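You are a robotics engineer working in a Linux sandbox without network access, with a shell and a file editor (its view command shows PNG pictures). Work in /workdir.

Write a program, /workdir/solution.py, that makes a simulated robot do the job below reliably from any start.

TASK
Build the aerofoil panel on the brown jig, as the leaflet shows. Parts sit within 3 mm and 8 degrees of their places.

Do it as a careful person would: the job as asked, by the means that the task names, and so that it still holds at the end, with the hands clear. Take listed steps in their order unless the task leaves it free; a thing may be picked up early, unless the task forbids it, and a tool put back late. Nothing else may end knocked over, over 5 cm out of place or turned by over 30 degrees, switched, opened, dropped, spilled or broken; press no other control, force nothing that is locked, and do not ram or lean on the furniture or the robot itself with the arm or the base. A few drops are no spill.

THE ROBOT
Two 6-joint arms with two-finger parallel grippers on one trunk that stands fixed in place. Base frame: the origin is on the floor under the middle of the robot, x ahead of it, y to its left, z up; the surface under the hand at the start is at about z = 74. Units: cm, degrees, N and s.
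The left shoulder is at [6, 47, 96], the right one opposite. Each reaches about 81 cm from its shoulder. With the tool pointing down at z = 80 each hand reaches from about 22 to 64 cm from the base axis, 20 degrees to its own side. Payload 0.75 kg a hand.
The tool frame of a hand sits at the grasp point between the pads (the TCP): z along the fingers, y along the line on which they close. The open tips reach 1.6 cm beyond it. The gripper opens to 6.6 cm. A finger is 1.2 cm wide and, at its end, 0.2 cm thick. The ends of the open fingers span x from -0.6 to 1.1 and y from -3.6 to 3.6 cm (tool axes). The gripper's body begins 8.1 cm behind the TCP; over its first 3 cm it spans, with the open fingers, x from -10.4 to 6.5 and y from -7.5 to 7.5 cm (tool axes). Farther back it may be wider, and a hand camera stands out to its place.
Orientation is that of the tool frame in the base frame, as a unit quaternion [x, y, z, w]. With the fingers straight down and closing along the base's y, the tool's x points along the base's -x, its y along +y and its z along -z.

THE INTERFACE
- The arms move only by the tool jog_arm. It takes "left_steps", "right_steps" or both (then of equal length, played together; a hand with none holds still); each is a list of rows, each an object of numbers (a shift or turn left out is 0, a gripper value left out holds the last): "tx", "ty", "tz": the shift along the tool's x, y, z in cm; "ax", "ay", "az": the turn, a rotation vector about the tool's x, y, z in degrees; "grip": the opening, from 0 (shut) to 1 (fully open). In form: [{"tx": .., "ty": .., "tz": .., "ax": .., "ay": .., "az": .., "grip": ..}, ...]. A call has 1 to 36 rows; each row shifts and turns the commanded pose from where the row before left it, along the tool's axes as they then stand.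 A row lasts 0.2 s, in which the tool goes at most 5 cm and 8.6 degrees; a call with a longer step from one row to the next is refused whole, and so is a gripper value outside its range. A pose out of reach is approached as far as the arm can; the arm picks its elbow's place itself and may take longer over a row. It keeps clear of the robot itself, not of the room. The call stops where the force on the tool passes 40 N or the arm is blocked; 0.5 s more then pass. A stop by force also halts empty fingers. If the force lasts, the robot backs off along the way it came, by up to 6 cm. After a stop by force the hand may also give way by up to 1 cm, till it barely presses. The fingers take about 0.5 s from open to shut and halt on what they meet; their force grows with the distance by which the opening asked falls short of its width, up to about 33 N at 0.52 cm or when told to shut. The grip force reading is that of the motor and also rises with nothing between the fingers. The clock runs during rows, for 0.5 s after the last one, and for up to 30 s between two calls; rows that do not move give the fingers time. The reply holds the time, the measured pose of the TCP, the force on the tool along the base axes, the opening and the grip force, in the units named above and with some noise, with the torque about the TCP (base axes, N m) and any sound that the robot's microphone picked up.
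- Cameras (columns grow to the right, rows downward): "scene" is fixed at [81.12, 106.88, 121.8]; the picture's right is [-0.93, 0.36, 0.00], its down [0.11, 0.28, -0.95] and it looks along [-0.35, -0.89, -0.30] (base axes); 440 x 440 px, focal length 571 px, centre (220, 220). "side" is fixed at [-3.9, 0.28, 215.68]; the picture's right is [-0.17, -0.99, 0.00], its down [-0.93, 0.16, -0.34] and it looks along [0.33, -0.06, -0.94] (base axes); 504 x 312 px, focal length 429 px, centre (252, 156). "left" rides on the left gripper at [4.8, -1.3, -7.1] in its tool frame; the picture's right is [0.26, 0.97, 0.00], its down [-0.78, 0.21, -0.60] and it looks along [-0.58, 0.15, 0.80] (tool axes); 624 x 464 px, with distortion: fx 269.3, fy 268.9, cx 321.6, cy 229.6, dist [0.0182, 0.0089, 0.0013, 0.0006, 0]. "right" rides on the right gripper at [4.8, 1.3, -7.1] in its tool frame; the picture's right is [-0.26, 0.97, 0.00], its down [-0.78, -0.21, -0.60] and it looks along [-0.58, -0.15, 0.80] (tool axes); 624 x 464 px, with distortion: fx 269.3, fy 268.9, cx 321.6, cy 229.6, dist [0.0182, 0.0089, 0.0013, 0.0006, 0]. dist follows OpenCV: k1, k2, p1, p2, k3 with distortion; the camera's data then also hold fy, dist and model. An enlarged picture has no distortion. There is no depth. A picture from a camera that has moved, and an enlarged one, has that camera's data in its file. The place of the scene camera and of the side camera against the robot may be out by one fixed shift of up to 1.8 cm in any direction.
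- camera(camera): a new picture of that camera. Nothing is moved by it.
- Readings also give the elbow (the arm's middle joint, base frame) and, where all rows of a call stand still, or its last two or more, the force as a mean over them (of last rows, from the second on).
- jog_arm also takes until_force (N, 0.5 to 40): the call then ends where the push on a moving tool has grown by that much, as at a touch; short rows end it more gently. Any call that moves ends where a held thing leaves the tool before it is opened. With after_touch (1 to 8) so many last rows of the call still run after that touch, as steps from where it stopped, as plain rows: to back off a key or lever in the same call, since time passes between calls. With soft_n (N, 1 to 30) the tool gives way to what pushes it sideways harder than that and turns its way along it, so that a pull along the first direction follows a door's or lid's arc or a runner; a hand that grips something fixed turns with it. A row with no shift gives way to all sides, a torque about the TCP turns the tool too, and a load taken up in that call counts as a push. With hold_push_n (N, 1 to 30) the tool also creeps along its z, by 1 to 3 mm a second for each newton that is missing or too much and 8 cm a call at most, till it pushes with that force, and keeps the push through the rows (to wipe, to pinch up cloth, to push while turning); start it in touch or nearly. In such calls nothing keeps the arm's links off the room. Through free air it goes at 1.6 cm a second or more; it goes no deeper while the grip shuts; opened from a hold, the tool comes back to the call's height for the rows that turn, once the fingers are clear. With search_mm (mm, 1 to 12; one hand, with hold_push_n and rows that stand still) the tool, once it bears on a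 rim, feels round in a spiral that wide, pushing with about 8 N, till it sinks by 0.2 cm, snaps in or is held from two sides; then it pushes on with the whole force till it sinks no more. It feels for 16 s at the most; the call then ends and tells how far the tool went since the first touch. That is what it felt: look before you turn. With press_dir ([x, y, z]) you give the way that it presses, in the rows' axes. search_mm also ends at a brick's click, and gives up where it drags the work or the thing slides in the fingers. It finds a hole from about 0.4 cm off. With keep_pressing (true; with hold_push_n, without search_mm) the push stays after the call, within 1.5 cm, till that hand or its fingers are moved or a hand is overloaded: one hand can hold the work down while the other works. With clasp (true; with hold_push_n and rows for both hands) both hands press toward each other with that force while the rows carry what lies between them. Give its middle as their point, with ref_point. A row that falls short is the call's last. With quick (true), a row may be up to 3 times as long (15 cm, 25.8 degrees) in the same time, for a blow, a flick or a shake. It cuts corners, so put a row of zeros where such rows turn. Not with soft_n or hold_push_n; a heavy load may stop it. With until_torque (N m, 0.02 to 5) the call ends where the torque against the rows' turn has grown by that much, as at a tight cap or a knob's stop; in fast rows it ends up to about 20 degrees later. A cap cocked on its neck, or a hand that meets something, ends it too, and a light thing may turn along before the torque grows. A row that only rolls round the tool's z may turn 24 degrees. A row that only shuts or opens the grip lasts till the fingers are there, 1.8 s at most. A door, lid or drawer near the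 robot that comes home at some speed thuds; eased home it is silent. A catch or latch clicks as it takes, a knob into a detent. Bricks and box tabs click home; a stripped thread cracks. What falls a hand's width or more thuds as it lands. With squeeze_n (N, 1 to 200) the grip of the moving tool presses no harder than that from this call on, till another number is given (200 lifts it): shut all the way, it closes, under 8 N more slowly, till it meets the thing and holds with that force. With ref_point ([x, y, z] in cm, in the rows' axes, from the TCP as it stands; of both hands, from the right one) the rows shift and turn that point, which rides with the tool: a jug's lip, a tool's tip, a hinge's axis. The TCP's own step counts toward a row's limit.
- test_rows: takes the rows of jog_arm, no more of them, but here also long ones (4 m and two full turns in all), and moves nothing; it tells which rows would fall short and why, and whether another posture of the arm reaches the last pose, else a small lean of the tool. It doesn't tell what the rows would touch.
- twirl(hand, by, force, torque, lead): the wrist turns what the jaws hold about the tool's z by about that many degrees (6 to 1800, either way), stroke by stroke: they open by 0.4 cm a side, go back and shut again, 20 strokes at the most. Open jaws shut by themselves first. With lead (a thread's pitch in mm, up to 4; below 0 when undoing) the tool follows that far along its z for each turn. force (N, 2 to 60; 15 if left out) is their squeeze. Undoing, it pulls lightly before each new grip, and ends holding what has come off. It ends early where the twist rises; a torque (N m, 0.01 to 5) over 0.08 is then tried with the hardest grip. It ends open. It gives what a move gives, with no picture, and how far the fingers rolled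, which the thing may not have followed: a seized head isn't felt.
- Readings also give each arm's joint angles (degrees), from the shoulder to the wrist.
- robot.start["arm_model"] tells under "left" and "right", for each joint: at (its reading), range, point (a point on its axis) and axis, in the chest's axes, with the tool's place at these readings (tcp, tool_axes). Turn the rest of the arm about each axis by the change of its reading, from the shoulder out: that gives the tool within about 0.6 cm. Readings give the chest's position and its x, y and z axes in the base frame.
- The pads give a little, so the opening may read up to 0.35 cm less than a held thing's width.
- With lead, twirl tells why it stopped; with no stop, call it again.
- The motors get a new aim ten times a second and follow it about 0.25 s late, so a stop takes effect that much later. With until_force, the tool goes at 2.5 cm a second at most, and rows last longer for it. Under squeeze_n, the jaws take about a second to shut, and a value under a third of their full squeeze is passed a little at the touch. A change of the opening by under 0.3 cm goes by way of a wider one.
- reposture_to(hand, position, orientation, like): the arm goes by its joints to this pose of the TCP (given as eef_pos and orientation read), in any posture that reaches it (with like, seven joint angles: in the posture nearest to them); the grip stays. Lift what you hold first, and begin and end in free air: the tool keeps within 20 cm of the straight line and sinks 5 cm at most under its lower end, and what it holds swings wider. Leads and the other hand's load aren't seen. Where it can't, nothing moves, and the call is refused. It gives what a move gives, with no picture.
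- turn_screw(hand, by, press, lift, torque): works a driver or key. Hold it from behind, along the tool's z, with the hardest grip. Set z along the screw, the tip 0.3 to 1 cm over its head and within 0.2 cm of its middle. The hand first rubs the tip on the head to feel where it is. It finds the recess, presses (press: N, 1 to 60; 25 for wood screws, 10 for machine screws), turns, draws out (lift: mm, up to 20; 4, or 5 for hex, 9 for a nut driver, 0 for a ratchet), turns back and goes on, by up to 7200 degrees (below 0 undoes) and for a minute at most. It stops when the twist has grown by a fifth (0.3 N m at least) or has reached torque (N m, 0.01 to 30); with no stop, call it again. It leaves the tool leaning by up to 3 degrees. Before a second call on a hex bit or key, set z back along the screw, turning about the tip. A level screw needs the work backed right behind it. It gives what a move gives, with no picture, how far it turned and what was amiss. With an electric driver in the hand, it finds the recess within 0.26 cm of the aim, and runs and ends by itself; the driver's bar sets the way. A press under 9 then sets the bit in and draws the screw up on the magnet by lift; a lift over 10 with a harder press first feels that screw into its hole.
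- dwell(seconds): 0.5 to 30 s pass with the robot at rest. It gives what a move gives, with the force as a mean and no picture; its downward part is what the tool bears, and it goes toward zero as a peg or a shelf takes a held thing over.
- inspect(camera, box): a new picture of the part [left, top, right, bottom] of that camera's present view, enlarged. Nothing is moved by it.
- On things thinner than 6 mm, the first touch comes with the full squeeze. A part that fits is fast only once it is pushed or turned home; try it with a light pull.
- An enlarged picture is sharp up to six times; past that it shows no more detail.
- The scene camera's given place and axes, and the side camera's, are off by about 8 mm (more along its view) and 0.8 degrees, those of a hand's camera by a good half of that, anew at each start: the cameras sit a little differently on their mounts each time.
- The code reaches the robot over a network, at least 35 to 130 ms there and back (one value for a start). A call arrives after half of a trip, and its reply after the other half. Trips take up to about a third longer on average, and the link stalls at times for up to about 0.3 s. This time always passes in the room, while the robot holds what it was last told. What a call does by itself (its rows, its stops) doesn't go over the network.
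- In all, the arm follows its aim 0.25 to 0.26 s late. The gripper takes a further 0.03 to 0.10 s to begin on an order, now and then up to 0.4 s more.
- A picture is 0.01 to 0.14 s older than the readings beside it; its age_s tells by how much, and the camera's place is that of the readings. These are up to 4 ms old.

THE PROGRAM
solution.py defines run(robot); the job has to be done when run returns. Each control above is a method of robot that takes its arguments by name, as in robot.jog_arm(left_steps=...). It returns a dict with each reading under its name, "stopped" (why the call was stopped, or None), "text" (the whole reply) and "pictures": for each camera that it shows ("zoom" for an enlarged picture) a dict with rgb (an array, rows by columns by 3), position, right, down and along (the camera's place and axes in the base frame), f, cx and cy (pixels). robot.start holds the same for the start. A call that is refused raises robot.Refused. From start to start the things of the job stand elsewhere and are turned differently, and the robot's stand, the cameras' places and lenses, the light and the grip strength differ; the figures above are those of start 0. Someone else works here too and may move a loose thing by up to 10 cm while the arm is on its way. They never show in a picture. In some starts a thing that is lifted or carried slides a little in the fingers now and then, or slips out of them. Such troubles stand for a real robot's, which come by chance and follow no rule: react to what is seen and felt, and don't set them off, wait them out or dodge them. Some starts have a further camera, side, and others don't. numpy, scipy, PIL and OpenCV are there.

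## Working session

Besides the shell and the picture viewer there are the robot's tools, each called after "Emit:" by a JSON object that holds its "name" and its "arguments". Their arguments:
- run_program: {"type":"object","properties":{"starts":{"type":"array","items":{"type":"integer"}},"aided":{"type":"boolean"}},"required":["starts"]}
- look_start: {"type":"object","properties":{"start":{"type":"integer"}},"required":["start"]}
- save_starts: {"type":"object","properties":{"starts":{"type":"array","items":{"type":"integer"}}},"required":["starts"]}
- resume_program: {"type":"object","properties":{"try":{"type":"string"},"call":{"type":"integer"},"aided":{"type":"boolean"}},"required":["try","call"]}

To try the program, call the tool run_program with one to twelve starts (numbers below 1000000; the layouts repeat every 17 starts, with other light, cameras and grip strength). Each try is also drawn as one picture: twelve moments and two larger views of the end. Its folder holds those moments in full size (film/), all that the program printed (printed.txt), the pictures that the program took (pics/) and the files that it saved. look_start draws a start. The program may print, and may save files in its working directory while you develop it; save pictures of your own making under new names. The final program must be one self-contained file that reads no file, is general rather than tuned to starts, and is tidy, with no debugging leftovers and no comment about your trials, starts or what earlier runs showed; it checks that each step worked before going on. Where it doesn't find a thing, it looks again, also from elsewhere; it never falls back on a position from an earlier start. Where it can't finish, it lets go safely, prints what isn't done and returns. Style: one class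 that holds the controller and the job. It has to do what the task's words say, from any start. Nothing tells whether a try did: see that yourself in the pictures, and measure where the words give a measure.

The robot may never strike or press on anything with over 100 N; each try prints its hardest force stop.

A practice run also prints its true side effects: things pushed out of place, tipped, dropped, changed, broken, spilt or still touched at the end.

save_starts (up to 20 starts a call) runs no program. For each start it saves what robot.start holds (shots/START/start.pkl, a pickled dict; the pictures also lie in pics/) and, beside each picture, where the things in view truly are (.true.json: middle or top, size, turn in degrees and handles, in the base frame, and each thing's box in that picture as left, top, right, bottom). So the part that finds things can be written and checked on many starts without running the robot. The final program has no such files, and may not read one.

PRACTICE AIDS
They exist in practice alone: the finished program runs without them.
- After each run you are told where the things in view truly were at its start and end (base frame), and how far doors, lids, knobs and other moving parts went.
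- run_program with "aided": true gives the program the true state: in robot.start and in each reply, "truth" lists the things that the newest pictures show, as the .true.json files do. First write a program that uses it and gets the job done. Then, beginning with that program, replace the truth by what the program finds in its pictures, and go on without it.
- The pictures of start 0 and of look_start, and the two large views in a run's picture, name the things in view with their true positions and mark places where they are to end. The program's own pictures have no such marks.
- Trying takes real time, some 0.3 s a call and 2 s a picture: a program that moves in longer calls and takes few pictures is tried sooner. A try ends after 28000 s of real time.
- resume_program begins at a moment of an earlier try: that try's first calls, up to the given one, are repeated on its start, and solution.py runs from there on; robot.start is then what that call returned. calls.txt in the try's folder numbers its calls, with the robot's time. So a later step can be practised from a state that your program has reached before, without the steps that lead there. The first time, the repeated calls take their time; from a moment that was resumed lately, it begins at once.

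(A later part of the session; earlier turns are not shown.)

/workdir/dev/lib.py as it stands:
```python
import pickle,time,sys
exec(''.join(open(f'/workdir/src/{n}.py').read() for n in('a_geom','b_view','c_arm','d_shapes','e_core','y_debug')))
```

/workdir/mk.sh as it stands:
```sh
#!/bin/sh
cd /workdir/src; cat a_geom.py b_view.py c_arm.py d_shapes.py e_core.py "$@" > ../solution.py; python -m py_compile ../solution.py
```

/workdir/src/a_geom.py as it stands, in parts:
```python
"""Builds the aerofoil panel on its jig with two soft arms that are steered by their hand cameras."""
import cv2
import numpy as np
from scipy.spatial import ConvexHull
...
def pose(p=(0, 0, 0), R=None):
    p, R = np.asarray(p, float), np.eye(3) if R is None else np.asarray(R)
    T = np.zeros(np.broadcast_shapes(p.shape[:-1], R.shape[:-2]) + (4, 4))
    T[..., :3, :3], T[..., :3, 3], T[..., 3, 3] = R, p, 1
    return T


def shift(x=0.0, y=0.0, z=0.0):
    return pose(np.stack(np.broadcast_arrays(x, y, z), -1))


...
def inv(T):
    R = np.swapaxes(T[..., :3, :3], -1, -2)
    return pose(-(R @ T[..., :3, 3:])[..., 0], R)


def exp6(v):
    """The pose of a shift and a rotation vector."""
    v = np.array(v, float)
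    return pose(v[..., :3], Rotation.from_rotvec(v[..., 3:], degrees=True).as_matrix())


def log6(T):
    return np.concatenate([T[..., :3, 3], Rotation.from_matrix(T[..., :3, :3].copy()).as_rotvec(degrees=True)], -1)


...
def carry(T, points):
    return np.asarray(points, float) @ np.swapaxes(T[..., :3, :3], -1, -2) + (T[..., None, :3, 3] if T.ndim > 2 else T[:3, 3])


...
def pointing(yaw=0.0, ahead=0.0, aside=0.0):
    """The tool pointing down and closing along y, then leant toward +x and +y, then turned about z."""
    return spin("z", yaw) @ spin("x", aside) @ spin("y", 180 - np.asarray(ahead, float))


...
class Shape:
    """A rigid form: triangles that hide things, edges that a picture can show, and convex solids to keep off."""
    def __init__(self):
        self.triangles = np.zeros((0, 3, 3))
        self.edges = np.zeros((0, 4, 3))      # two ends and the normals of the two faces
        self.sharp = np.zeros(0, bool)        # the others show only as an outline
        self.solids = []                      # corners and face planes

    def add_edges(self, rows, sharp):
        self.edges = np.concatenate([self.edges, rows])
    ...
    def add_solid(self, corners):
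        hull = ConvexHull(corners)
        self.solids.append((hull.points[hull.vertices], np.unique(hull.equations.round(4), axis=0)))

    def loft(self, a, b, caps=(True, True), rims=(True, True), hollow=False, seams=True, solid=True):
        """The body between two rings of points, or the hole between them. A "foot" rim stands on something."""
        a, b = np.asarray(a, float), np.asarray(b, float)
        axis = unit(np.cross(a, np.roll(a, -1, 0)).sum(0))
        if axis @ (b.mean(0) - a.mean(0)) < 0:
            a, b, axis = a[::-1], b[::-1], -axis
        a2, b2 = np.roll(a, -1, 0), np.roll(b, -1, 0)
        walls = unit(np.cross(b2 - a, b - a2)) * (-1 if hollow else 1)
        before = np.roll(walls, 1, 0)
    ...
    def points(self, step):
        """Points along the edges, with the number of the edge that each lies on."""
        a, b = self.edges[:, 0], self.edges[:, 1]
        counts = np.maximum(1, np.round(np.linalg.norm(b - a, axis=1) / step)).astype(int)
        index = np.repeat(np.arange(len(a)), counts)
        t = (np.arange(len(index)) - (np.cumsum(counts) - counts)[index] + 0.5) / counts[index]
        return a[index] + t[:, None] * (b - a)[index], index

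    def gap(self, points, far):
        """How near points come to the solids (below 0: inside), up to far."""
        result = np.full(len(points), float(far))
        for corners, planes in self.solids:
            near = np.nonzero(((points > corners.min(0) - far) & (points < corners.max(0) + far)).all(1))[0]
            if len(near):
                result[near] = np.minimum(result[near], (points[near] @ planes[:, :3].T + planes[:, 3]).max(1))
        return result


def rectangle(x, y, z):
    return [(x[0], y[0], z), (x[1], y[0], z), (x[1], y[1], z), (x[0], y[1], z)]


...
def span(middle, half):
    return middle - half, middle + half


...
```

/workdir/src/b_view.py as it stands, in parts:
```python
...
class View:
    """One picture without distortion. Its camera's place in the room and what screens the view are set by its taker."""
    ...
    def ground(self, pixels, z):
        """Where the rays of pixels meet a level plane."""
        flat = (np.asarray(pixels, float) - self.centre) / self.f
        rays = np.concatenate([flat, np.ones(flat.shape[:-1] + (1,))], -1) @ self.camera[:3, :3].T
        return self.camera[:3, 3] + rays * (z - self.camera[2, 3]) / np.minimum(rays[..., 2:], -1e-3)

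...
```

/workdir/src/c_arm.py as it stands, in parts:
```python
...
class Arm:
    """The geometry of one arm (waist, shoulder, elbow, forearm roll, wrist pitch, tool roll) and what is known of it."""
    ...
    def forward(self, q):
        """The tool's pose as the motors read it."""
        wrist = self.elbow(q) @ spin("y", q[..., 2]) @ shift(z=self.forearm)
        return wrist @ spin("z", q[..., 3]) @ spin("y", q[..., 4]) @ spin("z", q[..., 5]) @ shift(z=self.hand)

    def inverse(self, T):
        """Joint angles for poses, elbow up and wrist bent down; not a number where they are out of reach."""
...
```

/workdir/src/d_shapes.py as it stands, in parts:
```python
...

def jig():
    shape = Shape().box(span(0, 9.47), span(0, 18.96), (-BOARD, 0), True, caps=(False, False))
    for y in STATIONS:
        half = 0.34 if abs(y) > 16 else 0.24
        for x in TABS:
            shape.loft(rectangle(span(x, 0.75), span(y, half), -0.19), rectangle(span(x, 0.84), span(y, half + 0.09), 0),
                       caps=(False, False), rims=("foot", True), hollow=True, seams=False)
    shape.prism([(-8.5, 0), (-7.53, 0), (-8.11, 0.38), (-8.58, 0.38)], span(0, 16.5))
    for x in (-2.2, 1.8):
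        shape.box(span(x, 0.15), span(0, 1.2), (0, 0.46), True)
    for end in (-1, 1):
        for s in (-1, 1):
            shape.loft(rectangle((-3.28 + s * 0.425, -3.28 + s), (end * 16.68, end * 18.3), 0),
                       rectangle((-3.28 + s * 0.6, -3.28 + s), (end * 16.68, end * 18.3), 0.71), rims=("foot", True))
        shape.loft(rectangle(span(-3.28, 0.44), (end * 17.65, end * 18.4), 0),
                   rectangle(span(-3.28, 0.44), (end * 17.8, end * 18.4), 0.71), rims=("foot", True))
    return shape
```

View /workdir/tmp/m.png

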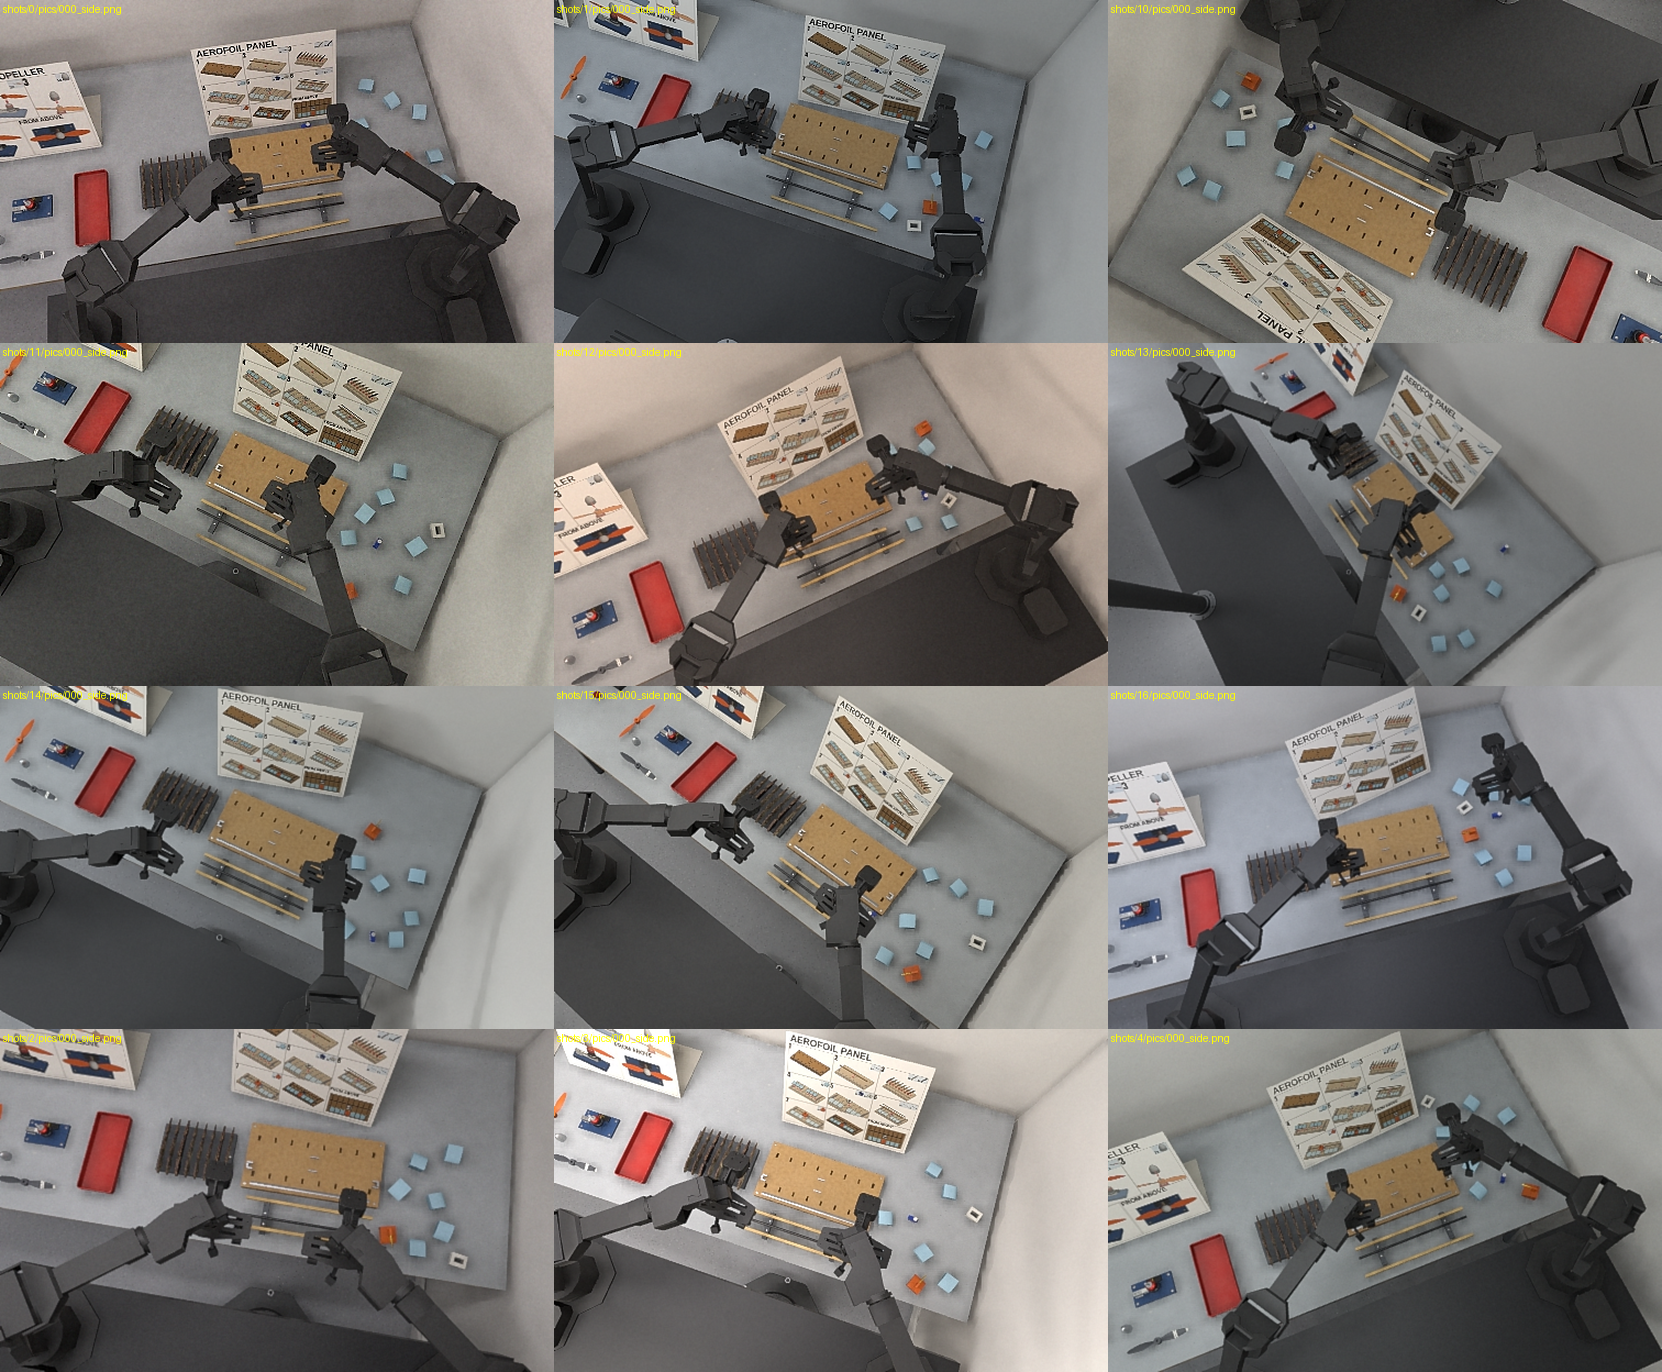

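```bash
cd /workdir/dev; cat > c1.py <<'E'
from lib import *
def V(s,c='side'): return View(pickle.load(open(f'/workdir/shots/{s}/start.pkl','rb'))['pictures'][c])
def g(s,col,row,pts,z=74):
    v=V(s); print(s, v.ground((np.array(pts)-[col*554,row*343])/1.1,z).round(1).tolist())
g(11,0,1,[(500,440),(415,650)])
g(14,0,2,[(485,793),(410,988)])
g(2,0,3,[(505,1290),(517,1060)])
g(3,1,3,[(1017,1117),(968,1322)])
g(15,1,2,[(1065,860),(972,1020)])
g(1,1,0,[(1030,82)])
print('leaflet bottom')
g(3,1,3,[(784,1127),(906,1153)])
g(14,0,2,[(218,778),(346,797)])
g(0,0,0,[(207,135),(335,112)])
print('top')
for z in (94,98,102):
  g(3,1,3,[(783,1031),(935,1058)],z)
  g(14,0,2,[(217,688),(363,712)],z)
  g(0,0,0,[(191,49),(336,30)],z)
E
python c1.py
```

```text
11 [[92.6, -64.0, 74.0], [23.1, -63.6, 74.0]]
14 [[97.3, -69.1, 74.0], [29.0, -68.4, 74.0]]
2 [[33.8, -64.0, 74.0], [103.1, -65.1, 74.0]]
3 [[99.4, -63.2, 74.0], [29.5, -63.1, 74.0]]
15 [[100.8, -64.7, 74.0], [40.2, -66.2, 74.0]]
1 [[91.9, -63.2, 74.0]]
leaflet bottom
3 [[70.8, 10.5, 74.0], [74.9, -31.0, 74.0]]
14 [[65.3, 12.9, 74.0], [76.9, -28.2, 74.0]]
0 [[62.7, 11.9, 74.0], [63.7, -31.3, 74.0]]
top
3 [[91.7, 15.9, 94.0], [97.3, -29.2, 94.0]]
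14 [[84.3, 20.1, 94.0], [95.2, -23.0, 94.0]]
0 [[82.4, 11.6, 94.0], [81.6, -33.1, 94.0]]
3 [[88.9, 14.3, 98.0], [94.3, -28.9, 98.0]]
14 [[82.0, 18.4, 98.0], [92.5, -23.3, 98.0]]
0 [[79.5, 11.2, 98.0], [78.8, -32.0, 98.0]]
3 [[86.1, 12.7, 102.0], [91.3, -28.5, 102.0]]
14 [[79.7, 16.7, 102.0], [89.9, -23.6, 102.0]]
0 [[76.7, 10.9, 102.0], [76.0, -30.9, 102.0]]
```

```bash
cd /workdir/dev; cat b7.py; python b7.py | head -60
```

```text
from lib import *
log,out=pickle.load(open('../runs/013_start0/log.pkl','rb'))
A=Arm('right',pickle.load(open('../shots/0/start.pkl','rb')))
f=lambda v:' '.join(f'{x:5.2f}' for x in v)
for e in log[14:75]:
    Ta,Tq=A.forward(e['aim']),A.forward(e['q'])
    print(e['n'],f(e['aim']-e['a0']),'|',f(e['q']-e['q0']),'|',f(e['aim']-e['q']),'| rot',f(log6(Ta@inv(A.forward(e['a0'])))[3:]))
3  0.00  3.34  1.20 -2.20 -3.20  3.11 |  0.12  1.36  2.17 -2.67 -3.78  3.45 |  0.36 -0.03  0.77  0.27 -0.37 -0.19 | rot -0.48  0.45  0.00
1  0.33 -0.03  0.34  0.44 -0.02 -0.37 |  0.31  0.19  0.12  0.48  0.02 -0.19 |  0.38 -0.24  1.00  0.23 -0.41 -0.37 | rot -0.16  0.49  0.44
1  0.05 -1.36  0.23 -0.39 -0.04  0.00 |  0.06  0.02  0.48 -0.10 -0.26 -0.30 |  0.37 -1.62  0.74 -0.06 -0.19 -0.07 | rot  0.64 -1.03  0.24
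1 -0.00 -0.22 -0.76 -0.10  0.40  0.47 |  0.03 -0.20  0.08 -0.41  0.25  0.30 |  0.35 -1.64 -0.10  0.26 -0.04  0.10 | rot  0.63 -0.56 -0.56
1 -0.03 -0.03 -0.28  0.48 -0.03 -0.00 | -0.00 -0.02 -0.72  0.42  0.19  0.00 |  0.32 -1.65  0.34  0.31 -0.26  0.10 | rot  0.54  0.11 -0.21
1 -0.02 -0.01  0.93 -0.31 -0.38 -0.00 | -0.00 -0.07  0.59 -0.30 -0.54  0.15 |  0.30 -1.59  0.68  0.31 -0.10 -0.05 | rot -0.58  0.27  0.31
1 -0.02  1.24 -0.72  0.37  0.49 -0.33 | -0.00  0.00 -0.33  0.49  0.88 -0.12 |  0.28 -0.34  0.29  0.19 -0.48 -0.26 | rot -0.74  0.76 -0.17
1 -0.02  0.18  0.70 -0.48 -0.71 -0.03 |  0.03  0.00  0.01 -0.30 -0.43 -0.22 |  0.24 -0.16  0.98  0.01 -0.76 -0.08 | rot -0.41  0.03  0.58
1 -0.53  0.05  0.13 -0.00 -0.11  0.37 | -0.02  0.02  0.19 -0.12 -0.50  0.10 | -0.27 -0.13  0.92  0.12 -0.37  0.19 | rot  0.16  0.09 -0.77
1 -0.03  0.03 -0.60  0.30  0.54  0.08 | -0.07  0.01  0.00  0.70  0.32 -0.28 | -0.23 -0.10  0.31 -0.27 -0.16  0.55 | rot  0.23  0.01 -0.51
1  0.03  0.03 -0.09 -0.74  0.04  0.33 |  0.01  0.02 -0.10 -0.52  0.41  0.26 | -0.20 -0.09  0.32 -0.49 -0.52  0.62 | rot -0.24 -0.50  0.07
1  0.03  0.01  0.60 -0.06 -0.53  0.09 | -0.04  0.03  0.28 -0.57 -0.80  0.72 | -0.14 -0.11  0.64  0.02 -0.24 -0.01 | rot -0.03  0.19  0.25
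1  0.56 -0.02 -0.72  0.66  0.60 -0.76 |  0.02  0.01  0.00  0.30  0.28 -0.33 |  0.41 -0.13 -0.08  0.38  0.08 -0.44 | rot  0.04  0.13  0.57
1  0.07 -0.02 -0.21  0.18  0.15 -0.26 | -0.00  0.01 -0.20  0.28  0.30 -0.31 |  0.48 -0.17 -0.10  0.28 -0.07 -0.39 | rot  0.03  0.01  0.12
1  0.05 -0.03 -0.04 -0.28 -0.33  0.02 |  0.12 -0.02 -0.20  0.01  0.10 -0.15 |  0.41 -0.17  0.06 -0.01 -0.50 -0.22 | rot  0.15 -0.34  0.33
1 -0.00  0.24  0.07 -0.19 -0.25  0.27 |  0.03  0.02 -0.06 -0.26 -0.27  0.00 |  0.39  0.04  0.19  0.05 -0.48  0.04 | rot  0.00 -0.00  0.00
1  0.00  0.24  0.07 -0.20 -0.25  0.27 | -0.01  0.26  0.01 -0.18 -0.32  0.08 |  0.39  0.02  0.26  0.04 -0.41  0.23 | rot  0.00 -0.00  0.00
1  0.00  0.24  0.06 -0.20 -0.25  0.27 | -0.01  0.13 -0.00 -0.30 -0.30  0.30 |  0.40  0.13  0.33  0.14 -0.36  0.20 | rot -0.00  0.00  0.00
1  0.00  0.25  0.06 -0.20 -0.25  0.27 |  0.05  0.23 -0.04 -0.17 -0.18  0.22 |  0.35  0.15  0.43  0.11 -0.42  0.25 | rot -0.00 -0.00  0.00
2 -1.92  0.02 -8.78  3.66  6.80 -6.97 | -1.50  0.19 -8.21  3.71  6.32 -6.88 | -0.07 -0.01 -0.14  0.05  0.06  0.16 | rot -0.45 -0.99 -1.21
3  0.00  3.17  1.30 -1.92 -3.18  2.86 | -0.01  3.12  0.39 -2.00 -2.62  2.95 | -0.06  0.04  0.77  0.13 -0.50  0.07 | rot -0.46  0.47  0.00
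1 -0.06  0.03  0.34  0.32 -0.14  0.07 | -0.02  0.00  0.73  0.12 -0.58  0.11 | -0.10  0.07  0.39  0.33 -0.05  0.03 | rot  0.07  0.41 -0.17
1 -0.04  0.03 -0.88  0.01  0.59 -0.04 |  0.02  0.10 -0.58  0.38  0.87 -0.09 | -0.16 -0.00  0.08 -0.04 -0.33  0.08 | rot  0.15 -0.34 -0.32
1 -0.06 -1.25  0.76 -0.54 -0.60  0.07 | -0.01  0.01 -0.02 -0.51 -0.42 -0.03 | -0.21 -1.26  0.87 -0.07 -0.51  0.18 | rot  0.50 -0.94  0.40
1 -0.05 -0.19  0.22  0.33 -0.01  0.07 | -0.04 -0.02  0.20  0.62 -0.08 -0.27 | -0.23 -1.43  0.88 -0.36 -0.44  0.52 | rot  0.24  0.23 -0.23
1 -0.02 -0.05  0.04 -0.64  0.26  0.31 |  0.01 -0.02  0.19 -0.80 -0.00  0.47 | -0.26 -1.46  0.73 -0.20 -0.18  0.37 | rot -0.41 -0.32 -0.17
1 -0.03 -0.03 -0.70  0.50  0.06 -0.31 | -0.00  0.01 -0.28  0.29  0.39  0.01 | -0.28 -1.50  0.31  0.01 -0.51  0.05 | rot  0.61 -0.16  0.01
1 -0.03 -0.04  0.68  0.03 -0.50 -0.11 | -0.01 -0.02 -0.02  0.09 -0.36  0.01 | -0.30 -1.53  1.01 -0.05 -0.64 -0.07 | rot -0.14  0.25  0.31
1 -0.02 -0.03  0.13 -0.25  0.04 -0.12 | -0.01 -0.02  0.07  0.01 -0.12 -0.09 | -0.30 -1.54  1.07 -0.32 -0.48 -0.10 | rot -0.34 -0.08  0.16
1 -0.00 -0.01  0.07 -0.06  0.32 -0.04 | -0.00 -0.02  0.02  0.02  0.30 -0.37 | -0.30 -1.52  1.12 -0.40 -0.46  0.23 | rot -0.35  0.13 -0.12
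1  0.00  0.22  0.09 -0.18 -0.26  0.25 | -0.02 -0.00 -0.00  0.00 -0.00 -0.01 | -0.28 -1.30  1.22 -0.58 -0.71  0.49 | rot  0.00 -0.00  0.00
1  0.00  0.22  0.09 -0.18 -0.25  0.25 |  0.00  0.00  0.03 -0.20 -0.28 -0.01 | -0.29 -1.08  1.27 -0.55 -0.69  0.76 | rot -0.00 -0.00  0.00
1  0.00  0.23  0.08 -0.18 -0.25  0.25 | -0.02  0.00  0.26 -0.23 -0.33  0.40 | -0.27 -0.85  1.10 -0.50 -0.61  0.61 | rot  0.00 -0.00  0.00
1  0.00  0.23  0.08 -0.18 -0.25  0.25 | -0.03  0.01  0.27 -0.19 -0.41  0.33 | -0.24 -0.63  0.91 -0.48 -0.44  0.53 | rot  0.00 -0.00  0.00
2  1.65 -4.84  1.64 -0.27  3.80  1.72 |  1.06 -4.21  2.28 -0.69  3.15  1.67 |  0.35 -1.26  0.27 -0.06  0.20  0.58 | rot  0.35 -0.86 -1.69
3  0.00  3.23  1.29 -2.14 -3.09  3.16 |  0.03  1.51  1.55 -2.33 -2.99  3.69 |  0.33  0.46  0.01  0.13  0.10  0.04 | rot -0.47  0.46  0.00
1  0.29  0.41 -0.91  0.32  0.61  0.04 |  0.22  0.69 -0.41  0.01  0.51  0.10 |  0.40  0.18 -0.49  0.44  0.20 -0.02 | rot  0.13  0.09 -0.21
1  0.10 -1.40  0.02  0.11 -0.26 -0.26 |  0.20 -0.02 -0.52  0.33  0.49 -0.08 |  0.30 -1.21  0.04  0.21 -0.55 -0.20 | rot  1.13 -0.94  0.40
1 -0.64 -0.20  1.03 -0.39 -0.50  0.02 |  0.05  0.03  0.13  0.07 -0.44 -0.22 | -0.39 -1.44  0.94 -0.25 -0.61  0.04 | rot -0.48  0.12 -0.22
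1 -0.15 -0.23  0.36 -0.25 -0.10  0.41 | -0.26 -0.01 -0.00  0.02 -0.00 -0.18 | -0.28 -1.65  1.30 -0.52 -0.71  0.63 | rot  0.07 -0.11 -0.31
1  0.67 -0.21  0.36 -0.27 -0.10  0.38 | -0.02 -0.20  0.70 -0.30 -0.36  0.46 |  0.41 -1.67  0.97 -0.48 -0.45  0.55 | rot  0.03 -0.11  0.53
1  0.13 -0.04 -0.83  0.00  0.42 -0.03 |  0.18 -0.11 -0.15 -0.30  0.55  0.10 |  0.36 -1.60  0.28 -0.18 -0.58  0.41 | rot  0.31 -0.44 -0.09
1 -0.60  1.25 -0.14  0.47 -0.48 -0.30 |  0.03 -0.03 -0.14  0.49 -0.36 -0.10 | -0.27 -0.32  0.29 -0.20 -0.70  0.22 | rot -0.36  0.90 -0.28
1 -0.12  0.22 -0.01 -0.37  0.25 -0.03 | -0.11 -0.02 -0.12 -0.05 -0.05 -0.19 | -0.28 -0.08  0.39 -0.52 -0.41  0.38 | rot -0.59 -0.03 -0.07
1  0.03  0.11  0.66 -0.12  0.09  0.34 | -0.05  0.05 -0.01 -0.24  0.22  0.01 | -0.20 -0.02  1.06 -0.41 -0.54  0.71 | rot -0.50  0.46 -0.24
1  0.61  0.06  0.10  0.29 -0.31  0.13 | -0.00  0.08  0.27  0.10 -0.20  0.58 |  0.41 -0.04  0.89 -0.21 -0.65  0.25 | rot  0.37  0.21  0.56
1  0.09 -0.01 -0.70 -0.00  0.27 -0.60 |  0.08  0.04 -0.03 -0.10 -0.01 -0.25 |  0.43 -0.10  0.22 -0.11 -0.37 -0.09 | rot -0.03 -0.39  0.42
1  0.01 -1.23 -0.11  0.09  0.08 -0.17 |  0.10 -0.01 -0.63  0.40  0.58 -0.66 |  0.33 -1.32  0.74 -0.41 -0.87  0.39 | rot  0.89 -0.81  0.06
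1 -0.64 -0.18  1.02 -0.47 -0.65  0.62 | -0.04  0.01  0.69 -0.29 -1.09  0.34 | -0.27 -1.50  1.07 -0.59 -0.43  0.67 | rot -0.04  0.04 -0.58
1 -0.06 -0.05 -0.73 -0.01  0.74  0.11 | -0.03 -0.00 -0.06 -0.53  0.86  0.38 | -0.30 -1.55  0.40 -0.07 -0.55  0.40 | rot  0.08 -0.27 -0.57
1  0.00  0.22  0.10 -0.20 -0.25  0.28 | -0.01 -0.01 -0.11 -0.08  0.05  0.01 | -0.28 -1.32  0.61 -0.19 -0.85  0.67 | rot  0.00  0.00 -0.00
1  0.00  0.22  0.09 -0.20 -0.25  0.28 | -0.02 -0.01 -0.03 -0.22 -0.26  0.40 | -0.26 -1.08  0.73 -0.16 -0.83  0.55 | rot -0.00 -0.00  0.00
1  0.00  0.23  0.09 -0.20 -0.24  0.28 | -0.02 -0.01  0.01 -0.20 -0.27  0.31 | -0.24 -0.85  0.81 -0.16 -0.80  0.53 | rot -0.00  0.00  0.00
1 -0.00  0.23  0.08 -0.20 -0.24  0.28 |  0.02  0.00 -0.03 -0.27 -0.26  0.40 | -0.26 -0.62  0.92 -0.09 -0.78  0.40 | rot  0.00 -0.00  0.00
2 -1.25  2.63 -12.57 10.08  8.16 -15.25 | -1.33  2.26 -11.93 10.03  7.55 -14.74 | -0.18 -0.25  0.29 -0.03 -0.17 -0.10 | rot -1.23  3.39  3.33
3  0.00  2.94  1.59 -1.55 -3.35  2.49 | -0.02  3.01  0.95 -1.60 -3.28  2.10 | -0.15 -0.32  0.92  0.02 -0.25  0.28 | rot -0.46  0.46  0.00
1 -0.14 -1.48  0.47  0.01  0.29  0.26 | -0.04  0.03  0.44  0.31  0.32  0.02 | -0.26 -1.84  0.95 -0.28 -0.27  0.52 | rot  0.66 -0.55 -0.50
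1 -0.11 -0.33  0.08 -0.28 -0.40  0.24 | -0.02 -0.27  0.10 -0.43 -0.22  0.39 | -0.35 -1.90  0.93 -0.12 -0.46  0.37 | rot  0.42 -0.55 -0.02
1 -0.09 -0.08 -0.02  0.33 -0.00 -0.32 | -0.02 -0.04 -0.05  0.01  0.02  0.02 | -0.42 -1.93  0.96  0.21 -0.48  0.03 | rot  0.11  0.15  0.06
1 -0.08 -0.04  0.02  0.12 -0.02 -0.14 | -0.02 -0.07  0.05  0.02 -0.04 -0.05 | -0.48 -1.90  0.93  0.31 -0.46 -0.06 | rot  0.03  0.06  0.00
```

```bash
cd /workdir/dev; cat > c2.py <<'E'
from lib import *
import itertools
log,out=pickle.load(open('../runs/013_start0/log.pkl','rb'))
A=Arm('right',pickle.load(open('../shots/0/start.pkl','rb')))
L=[e for e in log if e['arm']=='right'][5:]
aim=np.array([e['aim'] for e in L]);q=np.array([e['q'] for e in L])
T=A.forward(aim);R=Rotation.from_matrix(T[:,:3,:3])
lag=(aim-q)
def test(name,R2):
    p=aim-A.inverse(pose(T[:,:3,3],R2.as_matrix()))
    c=[np.corrcoef(np.diff(p[:,j]),np.diff(lag[:,j]))[0,1] for j in range(6)]
    return np.mean(c[3:]),name,np.round(c,2),p.std(0).round(2)
res=[]
for s in (.02,.01,.005,.002,.001): res.append(test(f'quat {s}',Rotation.from_quat(np.round(R.as_quat()/s)*s)))
for s in (.02,.01,.005): res.append(test(f'mat {s}',Rotation.from_matrix(np.round(R.as_matrix()/s)*s)))
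for seq in ('xyz','zyx','XYZ','ZYZ','zxy','yxz'):
    for s in (1,.5,.573): res.append(test(f'{seq} {s}',Rotation.from_euler(seq,np.round(R.as_euler(seq,degrees=True)/s)*s,degrees=True)))
for s in (1,.5,.573): res.append(test(f'rv {s}',Rotation.from_rotvec(np.round(R.as_rotvec(degrees=True)/s)*s,degrees=True)))
for r in sorted(res,key=lambda r:-r[0])[:6]: print(r)
print(len(L))
E
python c2.py
```

```text
(np.float64(0.05724207482048597), 'quat 0.001', array([ 0.01, -0.05,  0.07,  0.04,  0.02,  0.11]), array([0.01, 0.02, 0.05, 0.05, 0.06, 0.06]))
(np.float64(0.0538693049356934), 'mat 0.02', array([0.02, 0.05, 0.07, 0.08, 0.06, 0.02]), array([0.1 , 0.16, 0.38, 0.48, 0.43, 0.48]))
(np.float64(0.036509338591824876), 'xyz 0.5', array([ 0.02, -0.02,  0.01,  0.03, -0.04,  0.11]), array([0.05, 0.11, 0.23, 0.22, 0.28, 0.25]))
(np.float64(0.03643236411965436), 'zxy 0.573', array([-0.  , -0.  ,  0.02,  0.  ,  0.04,  0.06]), array([0.05, 0.1 , 0.23, 0.25, 0.28, 0.28]))
(np.float64(0.031936081679977114), 'zxy 0.5', array([-0.04,  0.05, -0.03,  0.01, -0.02,  0.11]), array([0.05, 0.08, 0.18, 0.22, 0.21, 0.23]))
(np.float64(0.026480554243389937), 'XYZ 0.5', array([-0.04, -0.06, -0.03, -0.  ,  0.02,  0.06]), array([0.05, 0.09, 0.2 , 0.22, 0.24, 0.24]))
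719
```

```bash
cd /workdir/dev; cat > c3.py <<'E'
from lib import *
log,out=pickle.load(open('../runs/013_start0/log.pkl','rb'))
A=Arm('right',pickle.load(open('../shots/0/start.pkl','rb')))
L=[e for e in log if e['arm']=='right'][5:]
aim=np.array([e['aim'] for e in L]);q=np.array([e['q'] for e in L])
lag=aim-q
for k in range(0,len(L),90): print(lag[k:k+90].mean(0),lag[k:k+90].std(0))
# regress the wrist change on aim changes now and before
da=np.diff(aim,axis=0);dq=np.diff(q,axis=0)
ok=(abs(da).max(1)<1.6)&np.roll(abs(da).max(1)<1.6,1)
T=A.forward(aim);rot=np.linalg.norm(log6(T[1:]@inv(T[:-1]))[:,3:],axis=1)
for lo,hi in((0,.01),(.01,.15),(.15,.3),(.3,.5),(.5,.8),(.8,3)):
    m=ok&(rot>=lo)&(rot<hi); print(lo,hi,m.sum(),(dq-da)[m].std(0), 'dq',dq[m].std(0),'da',da[m].std(0))
for j in (2,3,4,5):
    X=np.c_[da,lag[:-1],np.ones(len(da))][ok&(rot>.01)];y=dq[ok&(rot>.01),j]
    c=np.linalg.lstsq(X,y,rcond=None)[0];print(j,c,(y-X@c).std())
# orientation of the measured tool wrt the rounding grid
Q=Rotation.from_matrix(A.forward(q)[:,:3,:3])
Tq=A.forward(np.c_[aim[:,:3],q[:,3:]])
d=log6(inv(T)@Tq)[:,3:]
print(np.histogram(np.linalg.norm(d-d.mean(0),axis=1),10))
E
python c3.py
```

```text
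[ 0.02 -0.78  0.69 -0.09 -0.44  0.24] [0.33 0.74 0.43 0.28 0.25 0.31]
[ 0.11 -0.63  0.6  -0.05 -0.35  0.22] [0.28 0.63 0.31 0.25 0.25 0.28]
[ 0.07 -0.8   0.54 -0.12 -0.38  0.27] [0.3  0.73 0.41 0.26 0.26 0.35]
[ 0.04 -0.82  0.4  -0.07 -0.31  0.16] [0.31 0.67 0.39 0.2  0.28 0.27]
[-0.   -0.85  0.6   0.21 -0.53 -0.26] [0.34 0.67 0.49 0.23 0.29 0.31]
[-0.05 -0.82  0.59  0.24 -0.48 -0.22] [0.31 0.75 0.35 0.16 0.3  0.2 ]
[-0.09 -1.08  0.83  0.32 -0.56 -0.37] [0.28 0.73 0.33 0.17 0.24 0.2 ]
[-0.2  -0.95  0.89  0.43 -0.53 -0.46] [0.29 0.69 0.32 0.16 0.24 0.23]
0 0.01 278 [0.06 0.14 0.18 0.1  0.15 0.15] dq [0.04 0.12 0.16 0.12 0.18 0.17] da [0.06 0.14 0.2  0.11 0.17 0.19]
0.01 0.15 53 [0.04 0.07 0.17 0.12 0.13 0.12] dq [0.05 0.07 0.17 0.11 0.17 0.12] da [0.04 0.04 0.11 0.06 0.08 0.07]
0.15 0.3 33 [0.1  0.11 0.26 0.19 0.34 0.18] dq [0.05 0.14 0.3  0.19 0.44 0.17] da [0.11 0.11 0.22 0.16 0.2  0.19]
0.3 0.5 59 [0.17 0.12 0.28 0.26 0.25 0.29] dq [0.1  0.11 0.24 0.31 0.36 0.29] da [0.17 0.13 0.34 0.27 0.32 0.29]
0.5 0.8 83 [0.24 0.17 0.41 0.26 0.29 0.26] dq [0.07 0.13 0.33 0.38 0.4  0.29] da [0.24 0.18 0.53 0.36 0.35 0.32]
0.8 3 81 [0.34 1.04 0.42 0.24 0.3  0.28] dq [0.08 0.12 0.38 0.35 0.4  0.31] da [0.34 1.06 0.53 0.32 0.37 0.31]
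2 [ 0.08  0.    0.5   0.01  0.14 -0.04  0.05  0.02  0.4   0.09 -0.03  0.09 -0.24] 0.18414851638987656
3 [-0.04  0.01 -0.02  0.63 -0.02 -0.05 -0.05  0.   -0.02  0.58  0.05  0.12 -0.01] 0.18399864808667754
4 [-0.01 -0.03 -0.12  0.01  0.63  0.09 -0.   -0.01  0.04 -0.06  0.69 -0.11  0.26] 0.20492363709026293
5 [ 0.    0.01 -0.01  0.09 -0.04  0.6  -0.03 -0.01  0.02  0.11 -0.05  0.4  -0.04] 0.18526927677419008
(array([ 18,  78, 179, 151, 134,  82,  45,  22,   6,   4]), array([0.05, 0.16, 0.28, 0.39, 0.51, 0.63, 0.74, 0.86, 0.98, 1.09, 1.21]))
```

```bash
cd /workdir/dev; cat > c4.py <<'E'
from lib import *
log,out=pickle.load(open('../runs/013_start0/log.pkl','rb'))
A=Arm('right',pickle.load(open('../shots/0/start.pkl','rb')))
L=[e for e in log if e['arm']=='right'][5:]
aim=np.array([e['aim'] for e in L]);q=np.array([e['q'] for e in L]);lag=aim-q
T=A.forward(aim);R=Rotation.from_matrix(T[:,:3,:3])
# residual orientation offset implied by the wrist lags
J=np.stack([ (A.inverse(pose(T[:,:3,3],exp6(np.r_[0,0,0,e*.1])[:3,:3]@T[:,:3,:3]))-aim)/.1 for e in np.eye(3)],-1)
da=np.diff(aim,axis=0);ok=(abs(da).max(1)<1.6)
rot=np.linalg.norm(log6(T[1:]@inv(T[:-1]))[:,3:],axis=1); ok&=rot>.01
y=-np.diff(lag,axis=0)[:,3:]
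res=[]
G=Rotation.create_group('O')
for psi in np.r_[0,np.arange(-3,3,.1)]:
  for g in G if psi==0 else G[:1]:
    for base in (0,90):
      W=Rotation.from_euler('z',psi+base,degrees=True)
      for s in (.01,.005):
        R2=W.inv()*Rotation.from_quat(np.round((W*R*g).as_quat()/s)*s)*g.inv()
        d=np.einsum('njk,nk->nj',J,(R2*R.inv()).as_rotvec(degrees=True))[:,3:]
        x=np.diff(d,axis=0)
        res.append((np.corrcoef(x[ok].ravel(),y[ok].ravel())[0,1],psi+base,s,g.as_quat()))
for r in sorted(res,key=lambda r:-r[0])[:4]: print(r)
# rounding of each row?
steps=log6(inv(T[:-1])@T[1:])[:,3:]
for s in (1,.573,.5,.25,.2,.1):
    e=np.round(steps/s)*s-steps
    x=np.einsum('njk,nk->nj',J[1:],np.einsum('nij,nj->ni',T[:-1,:3,:3],e))[:,3:]
    print(s,np.corrcoef(x[ok].ravel(),y[ok].ravel())[0,1])
E
python c4.py
```

```text
(np.float64(0.10264709944881766), np.float64(-2.5999999999999996), 0.005, array([1., 0., 0., 0.]))
(np.float64(0.0912645102161996), np.float64(-2.3999999999999995), 0.005, array([1., 0., 0., 0.]))
(np.float64(0.09087940887688949), np.float64(-2.6999999999999997), 0.005, array([1., 0., 0., 0.]))
(np.float64(0.08942484936389765), np.float64(1.600000000000004), 0.005, array([1., 0., 0., 0.]))
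1 0.08313167164733
0.573 0.03802223570372007
0.5 0.03490111791842534
0.25 0.019917231523961396
0.2 0.0008023288795454869
0.1 0.04211752530975819
```

```bash
cd /workdir/src; python - <<'E'
import re
s=open('a_geom.py').read()
s=s.replace('''        self.solids = []                      # corners and face planes
''','''        self.solids = []                      # corners and face planes
        self.cloud = np.zeros((0, 3))         # points along the solids' edges
''')
s=s.replace('''        self.solids.append((hull.points[hull.vertices], np.unique(hull.equations.round(4), axis=0)))
''','''        self.solids.append((hull.points[hull.vertices], np.unique(hull.equations.round(4), axis=0)))
        lines = []
        for k, (triple, neighbours) in enumerate(zip(hull.simplices, hull.neighbors)):
            for opposite, other in enumerate(neighbours):
                if other > k and hull.equations[k, :3] @ hull.equations[other, :3] < 0.97:
                    a, b = hull.points[np.delete(triple, opposite)]
                    lines.append(np.linspace(a, b, int(min(np.linalg.norm(b - a) / 0.45, 30)) + 2))
        self.cloud = np.unique(np.concatenate([self.cloud] + lines).round(3), axis=0)
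        return self
''')
s=s.replace('''        result = np.full(len(points), float(far))
        for corners, planes in self.solids:
            near = np.nonzero(((points > corners.min(0) - far) & (points < corners.max(0) + far)).all(1))[0]
            if len(near):
                result[near] = np.minimum(result[near], (points[near] @ planes[:, :3].T + planes[:, 3]).max(1))
        return result
''','''        def within(chosen, corners):
            for axis, (low, high) in enumerate(zip(corners.min(0) - far, corners.max(0) + far)):
                values = points[chosen, axis]
                chosen = chosen[(values > low) & (values < high)]
            return chosen

        result = np.full(len(points), float(far))
        close = within(np.arange(len(points)), self.cloud)
        for corners, planes in self.solids if len(close) else ():
            near = within(close, corners)
            result[near] = np.minimum(result[near], (points[near] @ planes[:, :3].T + planes[:, 3]).max(1))
        return result

    def clearance(self, other, places, far):
        """How near another shape comes at each of its places in this one's frame, up to far."""
        result = np.full(len(places), float(far))
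        low, high = other.cloud.min(0), other.cloud.max(0)
        middles, halves = carry(places, [(low + high) / 2])[:, 0], abs(places[:, :3, :3]) @ (high - low) / 2 + far
        near = ((middles + halves > self.cloud.min(0)) & (middles - halves < self.cloud.max(0))).all(1)
        if near.any():
            for a, b, T in ((self, other, places[near]), (other, self, inv(places[near]))):
                result[near] = np.minimum(result[near], a.gap(carry(T, b.cloud).reshape(-1, 3), far).reshape(len(T), -1).min(1))
        return result
''')
open('a_geom.py','w').write(s)
s=open('d_shapes.py').read()
s=s.replace('''def jig():''','''@lru_cache(None)
def gripper(width):
    """The hand as solids. All but the ends of the fingers are grown by the room that they need."""
    shape = Shape()
    for s in (-1, 1):
        rings = [rectangle(x, (s * (width / 2 + inner), s * (width / 2 + outer)), z) for z, x, inner, outer in
                 ((1.62, (-0.26, 0.74), 0, 0.18), (-2.5, (-1.8, 1.65), 0.3, 2.0), (-8, (-4.0, 3.2), 0.3, 4.0))]
        shape.add_solid(rings[0] + rings[1]).add_solid(rings[1] + rings[2])
    for x, y, z in ((span(0, 3.1), span(0, 8.3), (-11.6, -7.0)), ((2.5, 7.2), span(0, 3.0), (-11, -5.8)),
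                    ((-11.6, -3), span(0, 3.2), (-15.4, -8.9)), (span(0, 3.9), span(0, 3.9), (-25, -11))):
        shape.add_solid(rectangle(x, y, z[0]) + rectangle(x, y, z[1]))
    return shape


def jig():''')
open('d_shapes.py','w').write(s)
s=open('a_geom.py').read()
s=s.replace('import cv2\n','from functools import lru_cache\n\nimport cv2\n')
open('a_geom.py','w').write(s)
E
cd ../dev; python - <<'E'
from lib import *
A=Arm('right',pickle.load(open('../shots/0/start.pkl','rb')))
print(A.hand,A.forearm,A.upper,A.limits,A.shoulder)
for e in (20,24,28,32): 
    T=A.forward(np.array([0,40,e,0,60,0.]));print(e,np.linalg.norm(T[:3,3]-A.hand*T[:3,2]-A.shoulder))
g=gripper(2.0);j=jig();print(len(g.cloud),len(j.cloud))
t=time.time();print(j.clearance(g,shift(0,np.linspace(-30,30,200),2)@pointing(),1.5)[::20],time.time()-t)
E
```

```text
19.98400360288198 30.003609782824466 [ 5.95  0.   30.  ] [[-175.  175.]
 [-104.   70.]
 [   2.  178.]
 [-175.  175.]
 [-105.  126.]
 [-175.  175.]] [  6.01 -46.99  96.02]
20 60.41396525171989
24 60.2154177670258
28 59.94351406724153
32 59.598585520855096
1172 608
[1.5  1.5  0.38 0.38 0.38 0.38 0.38 0.38 0.38 1.5 ] 0.025218486785888672
```

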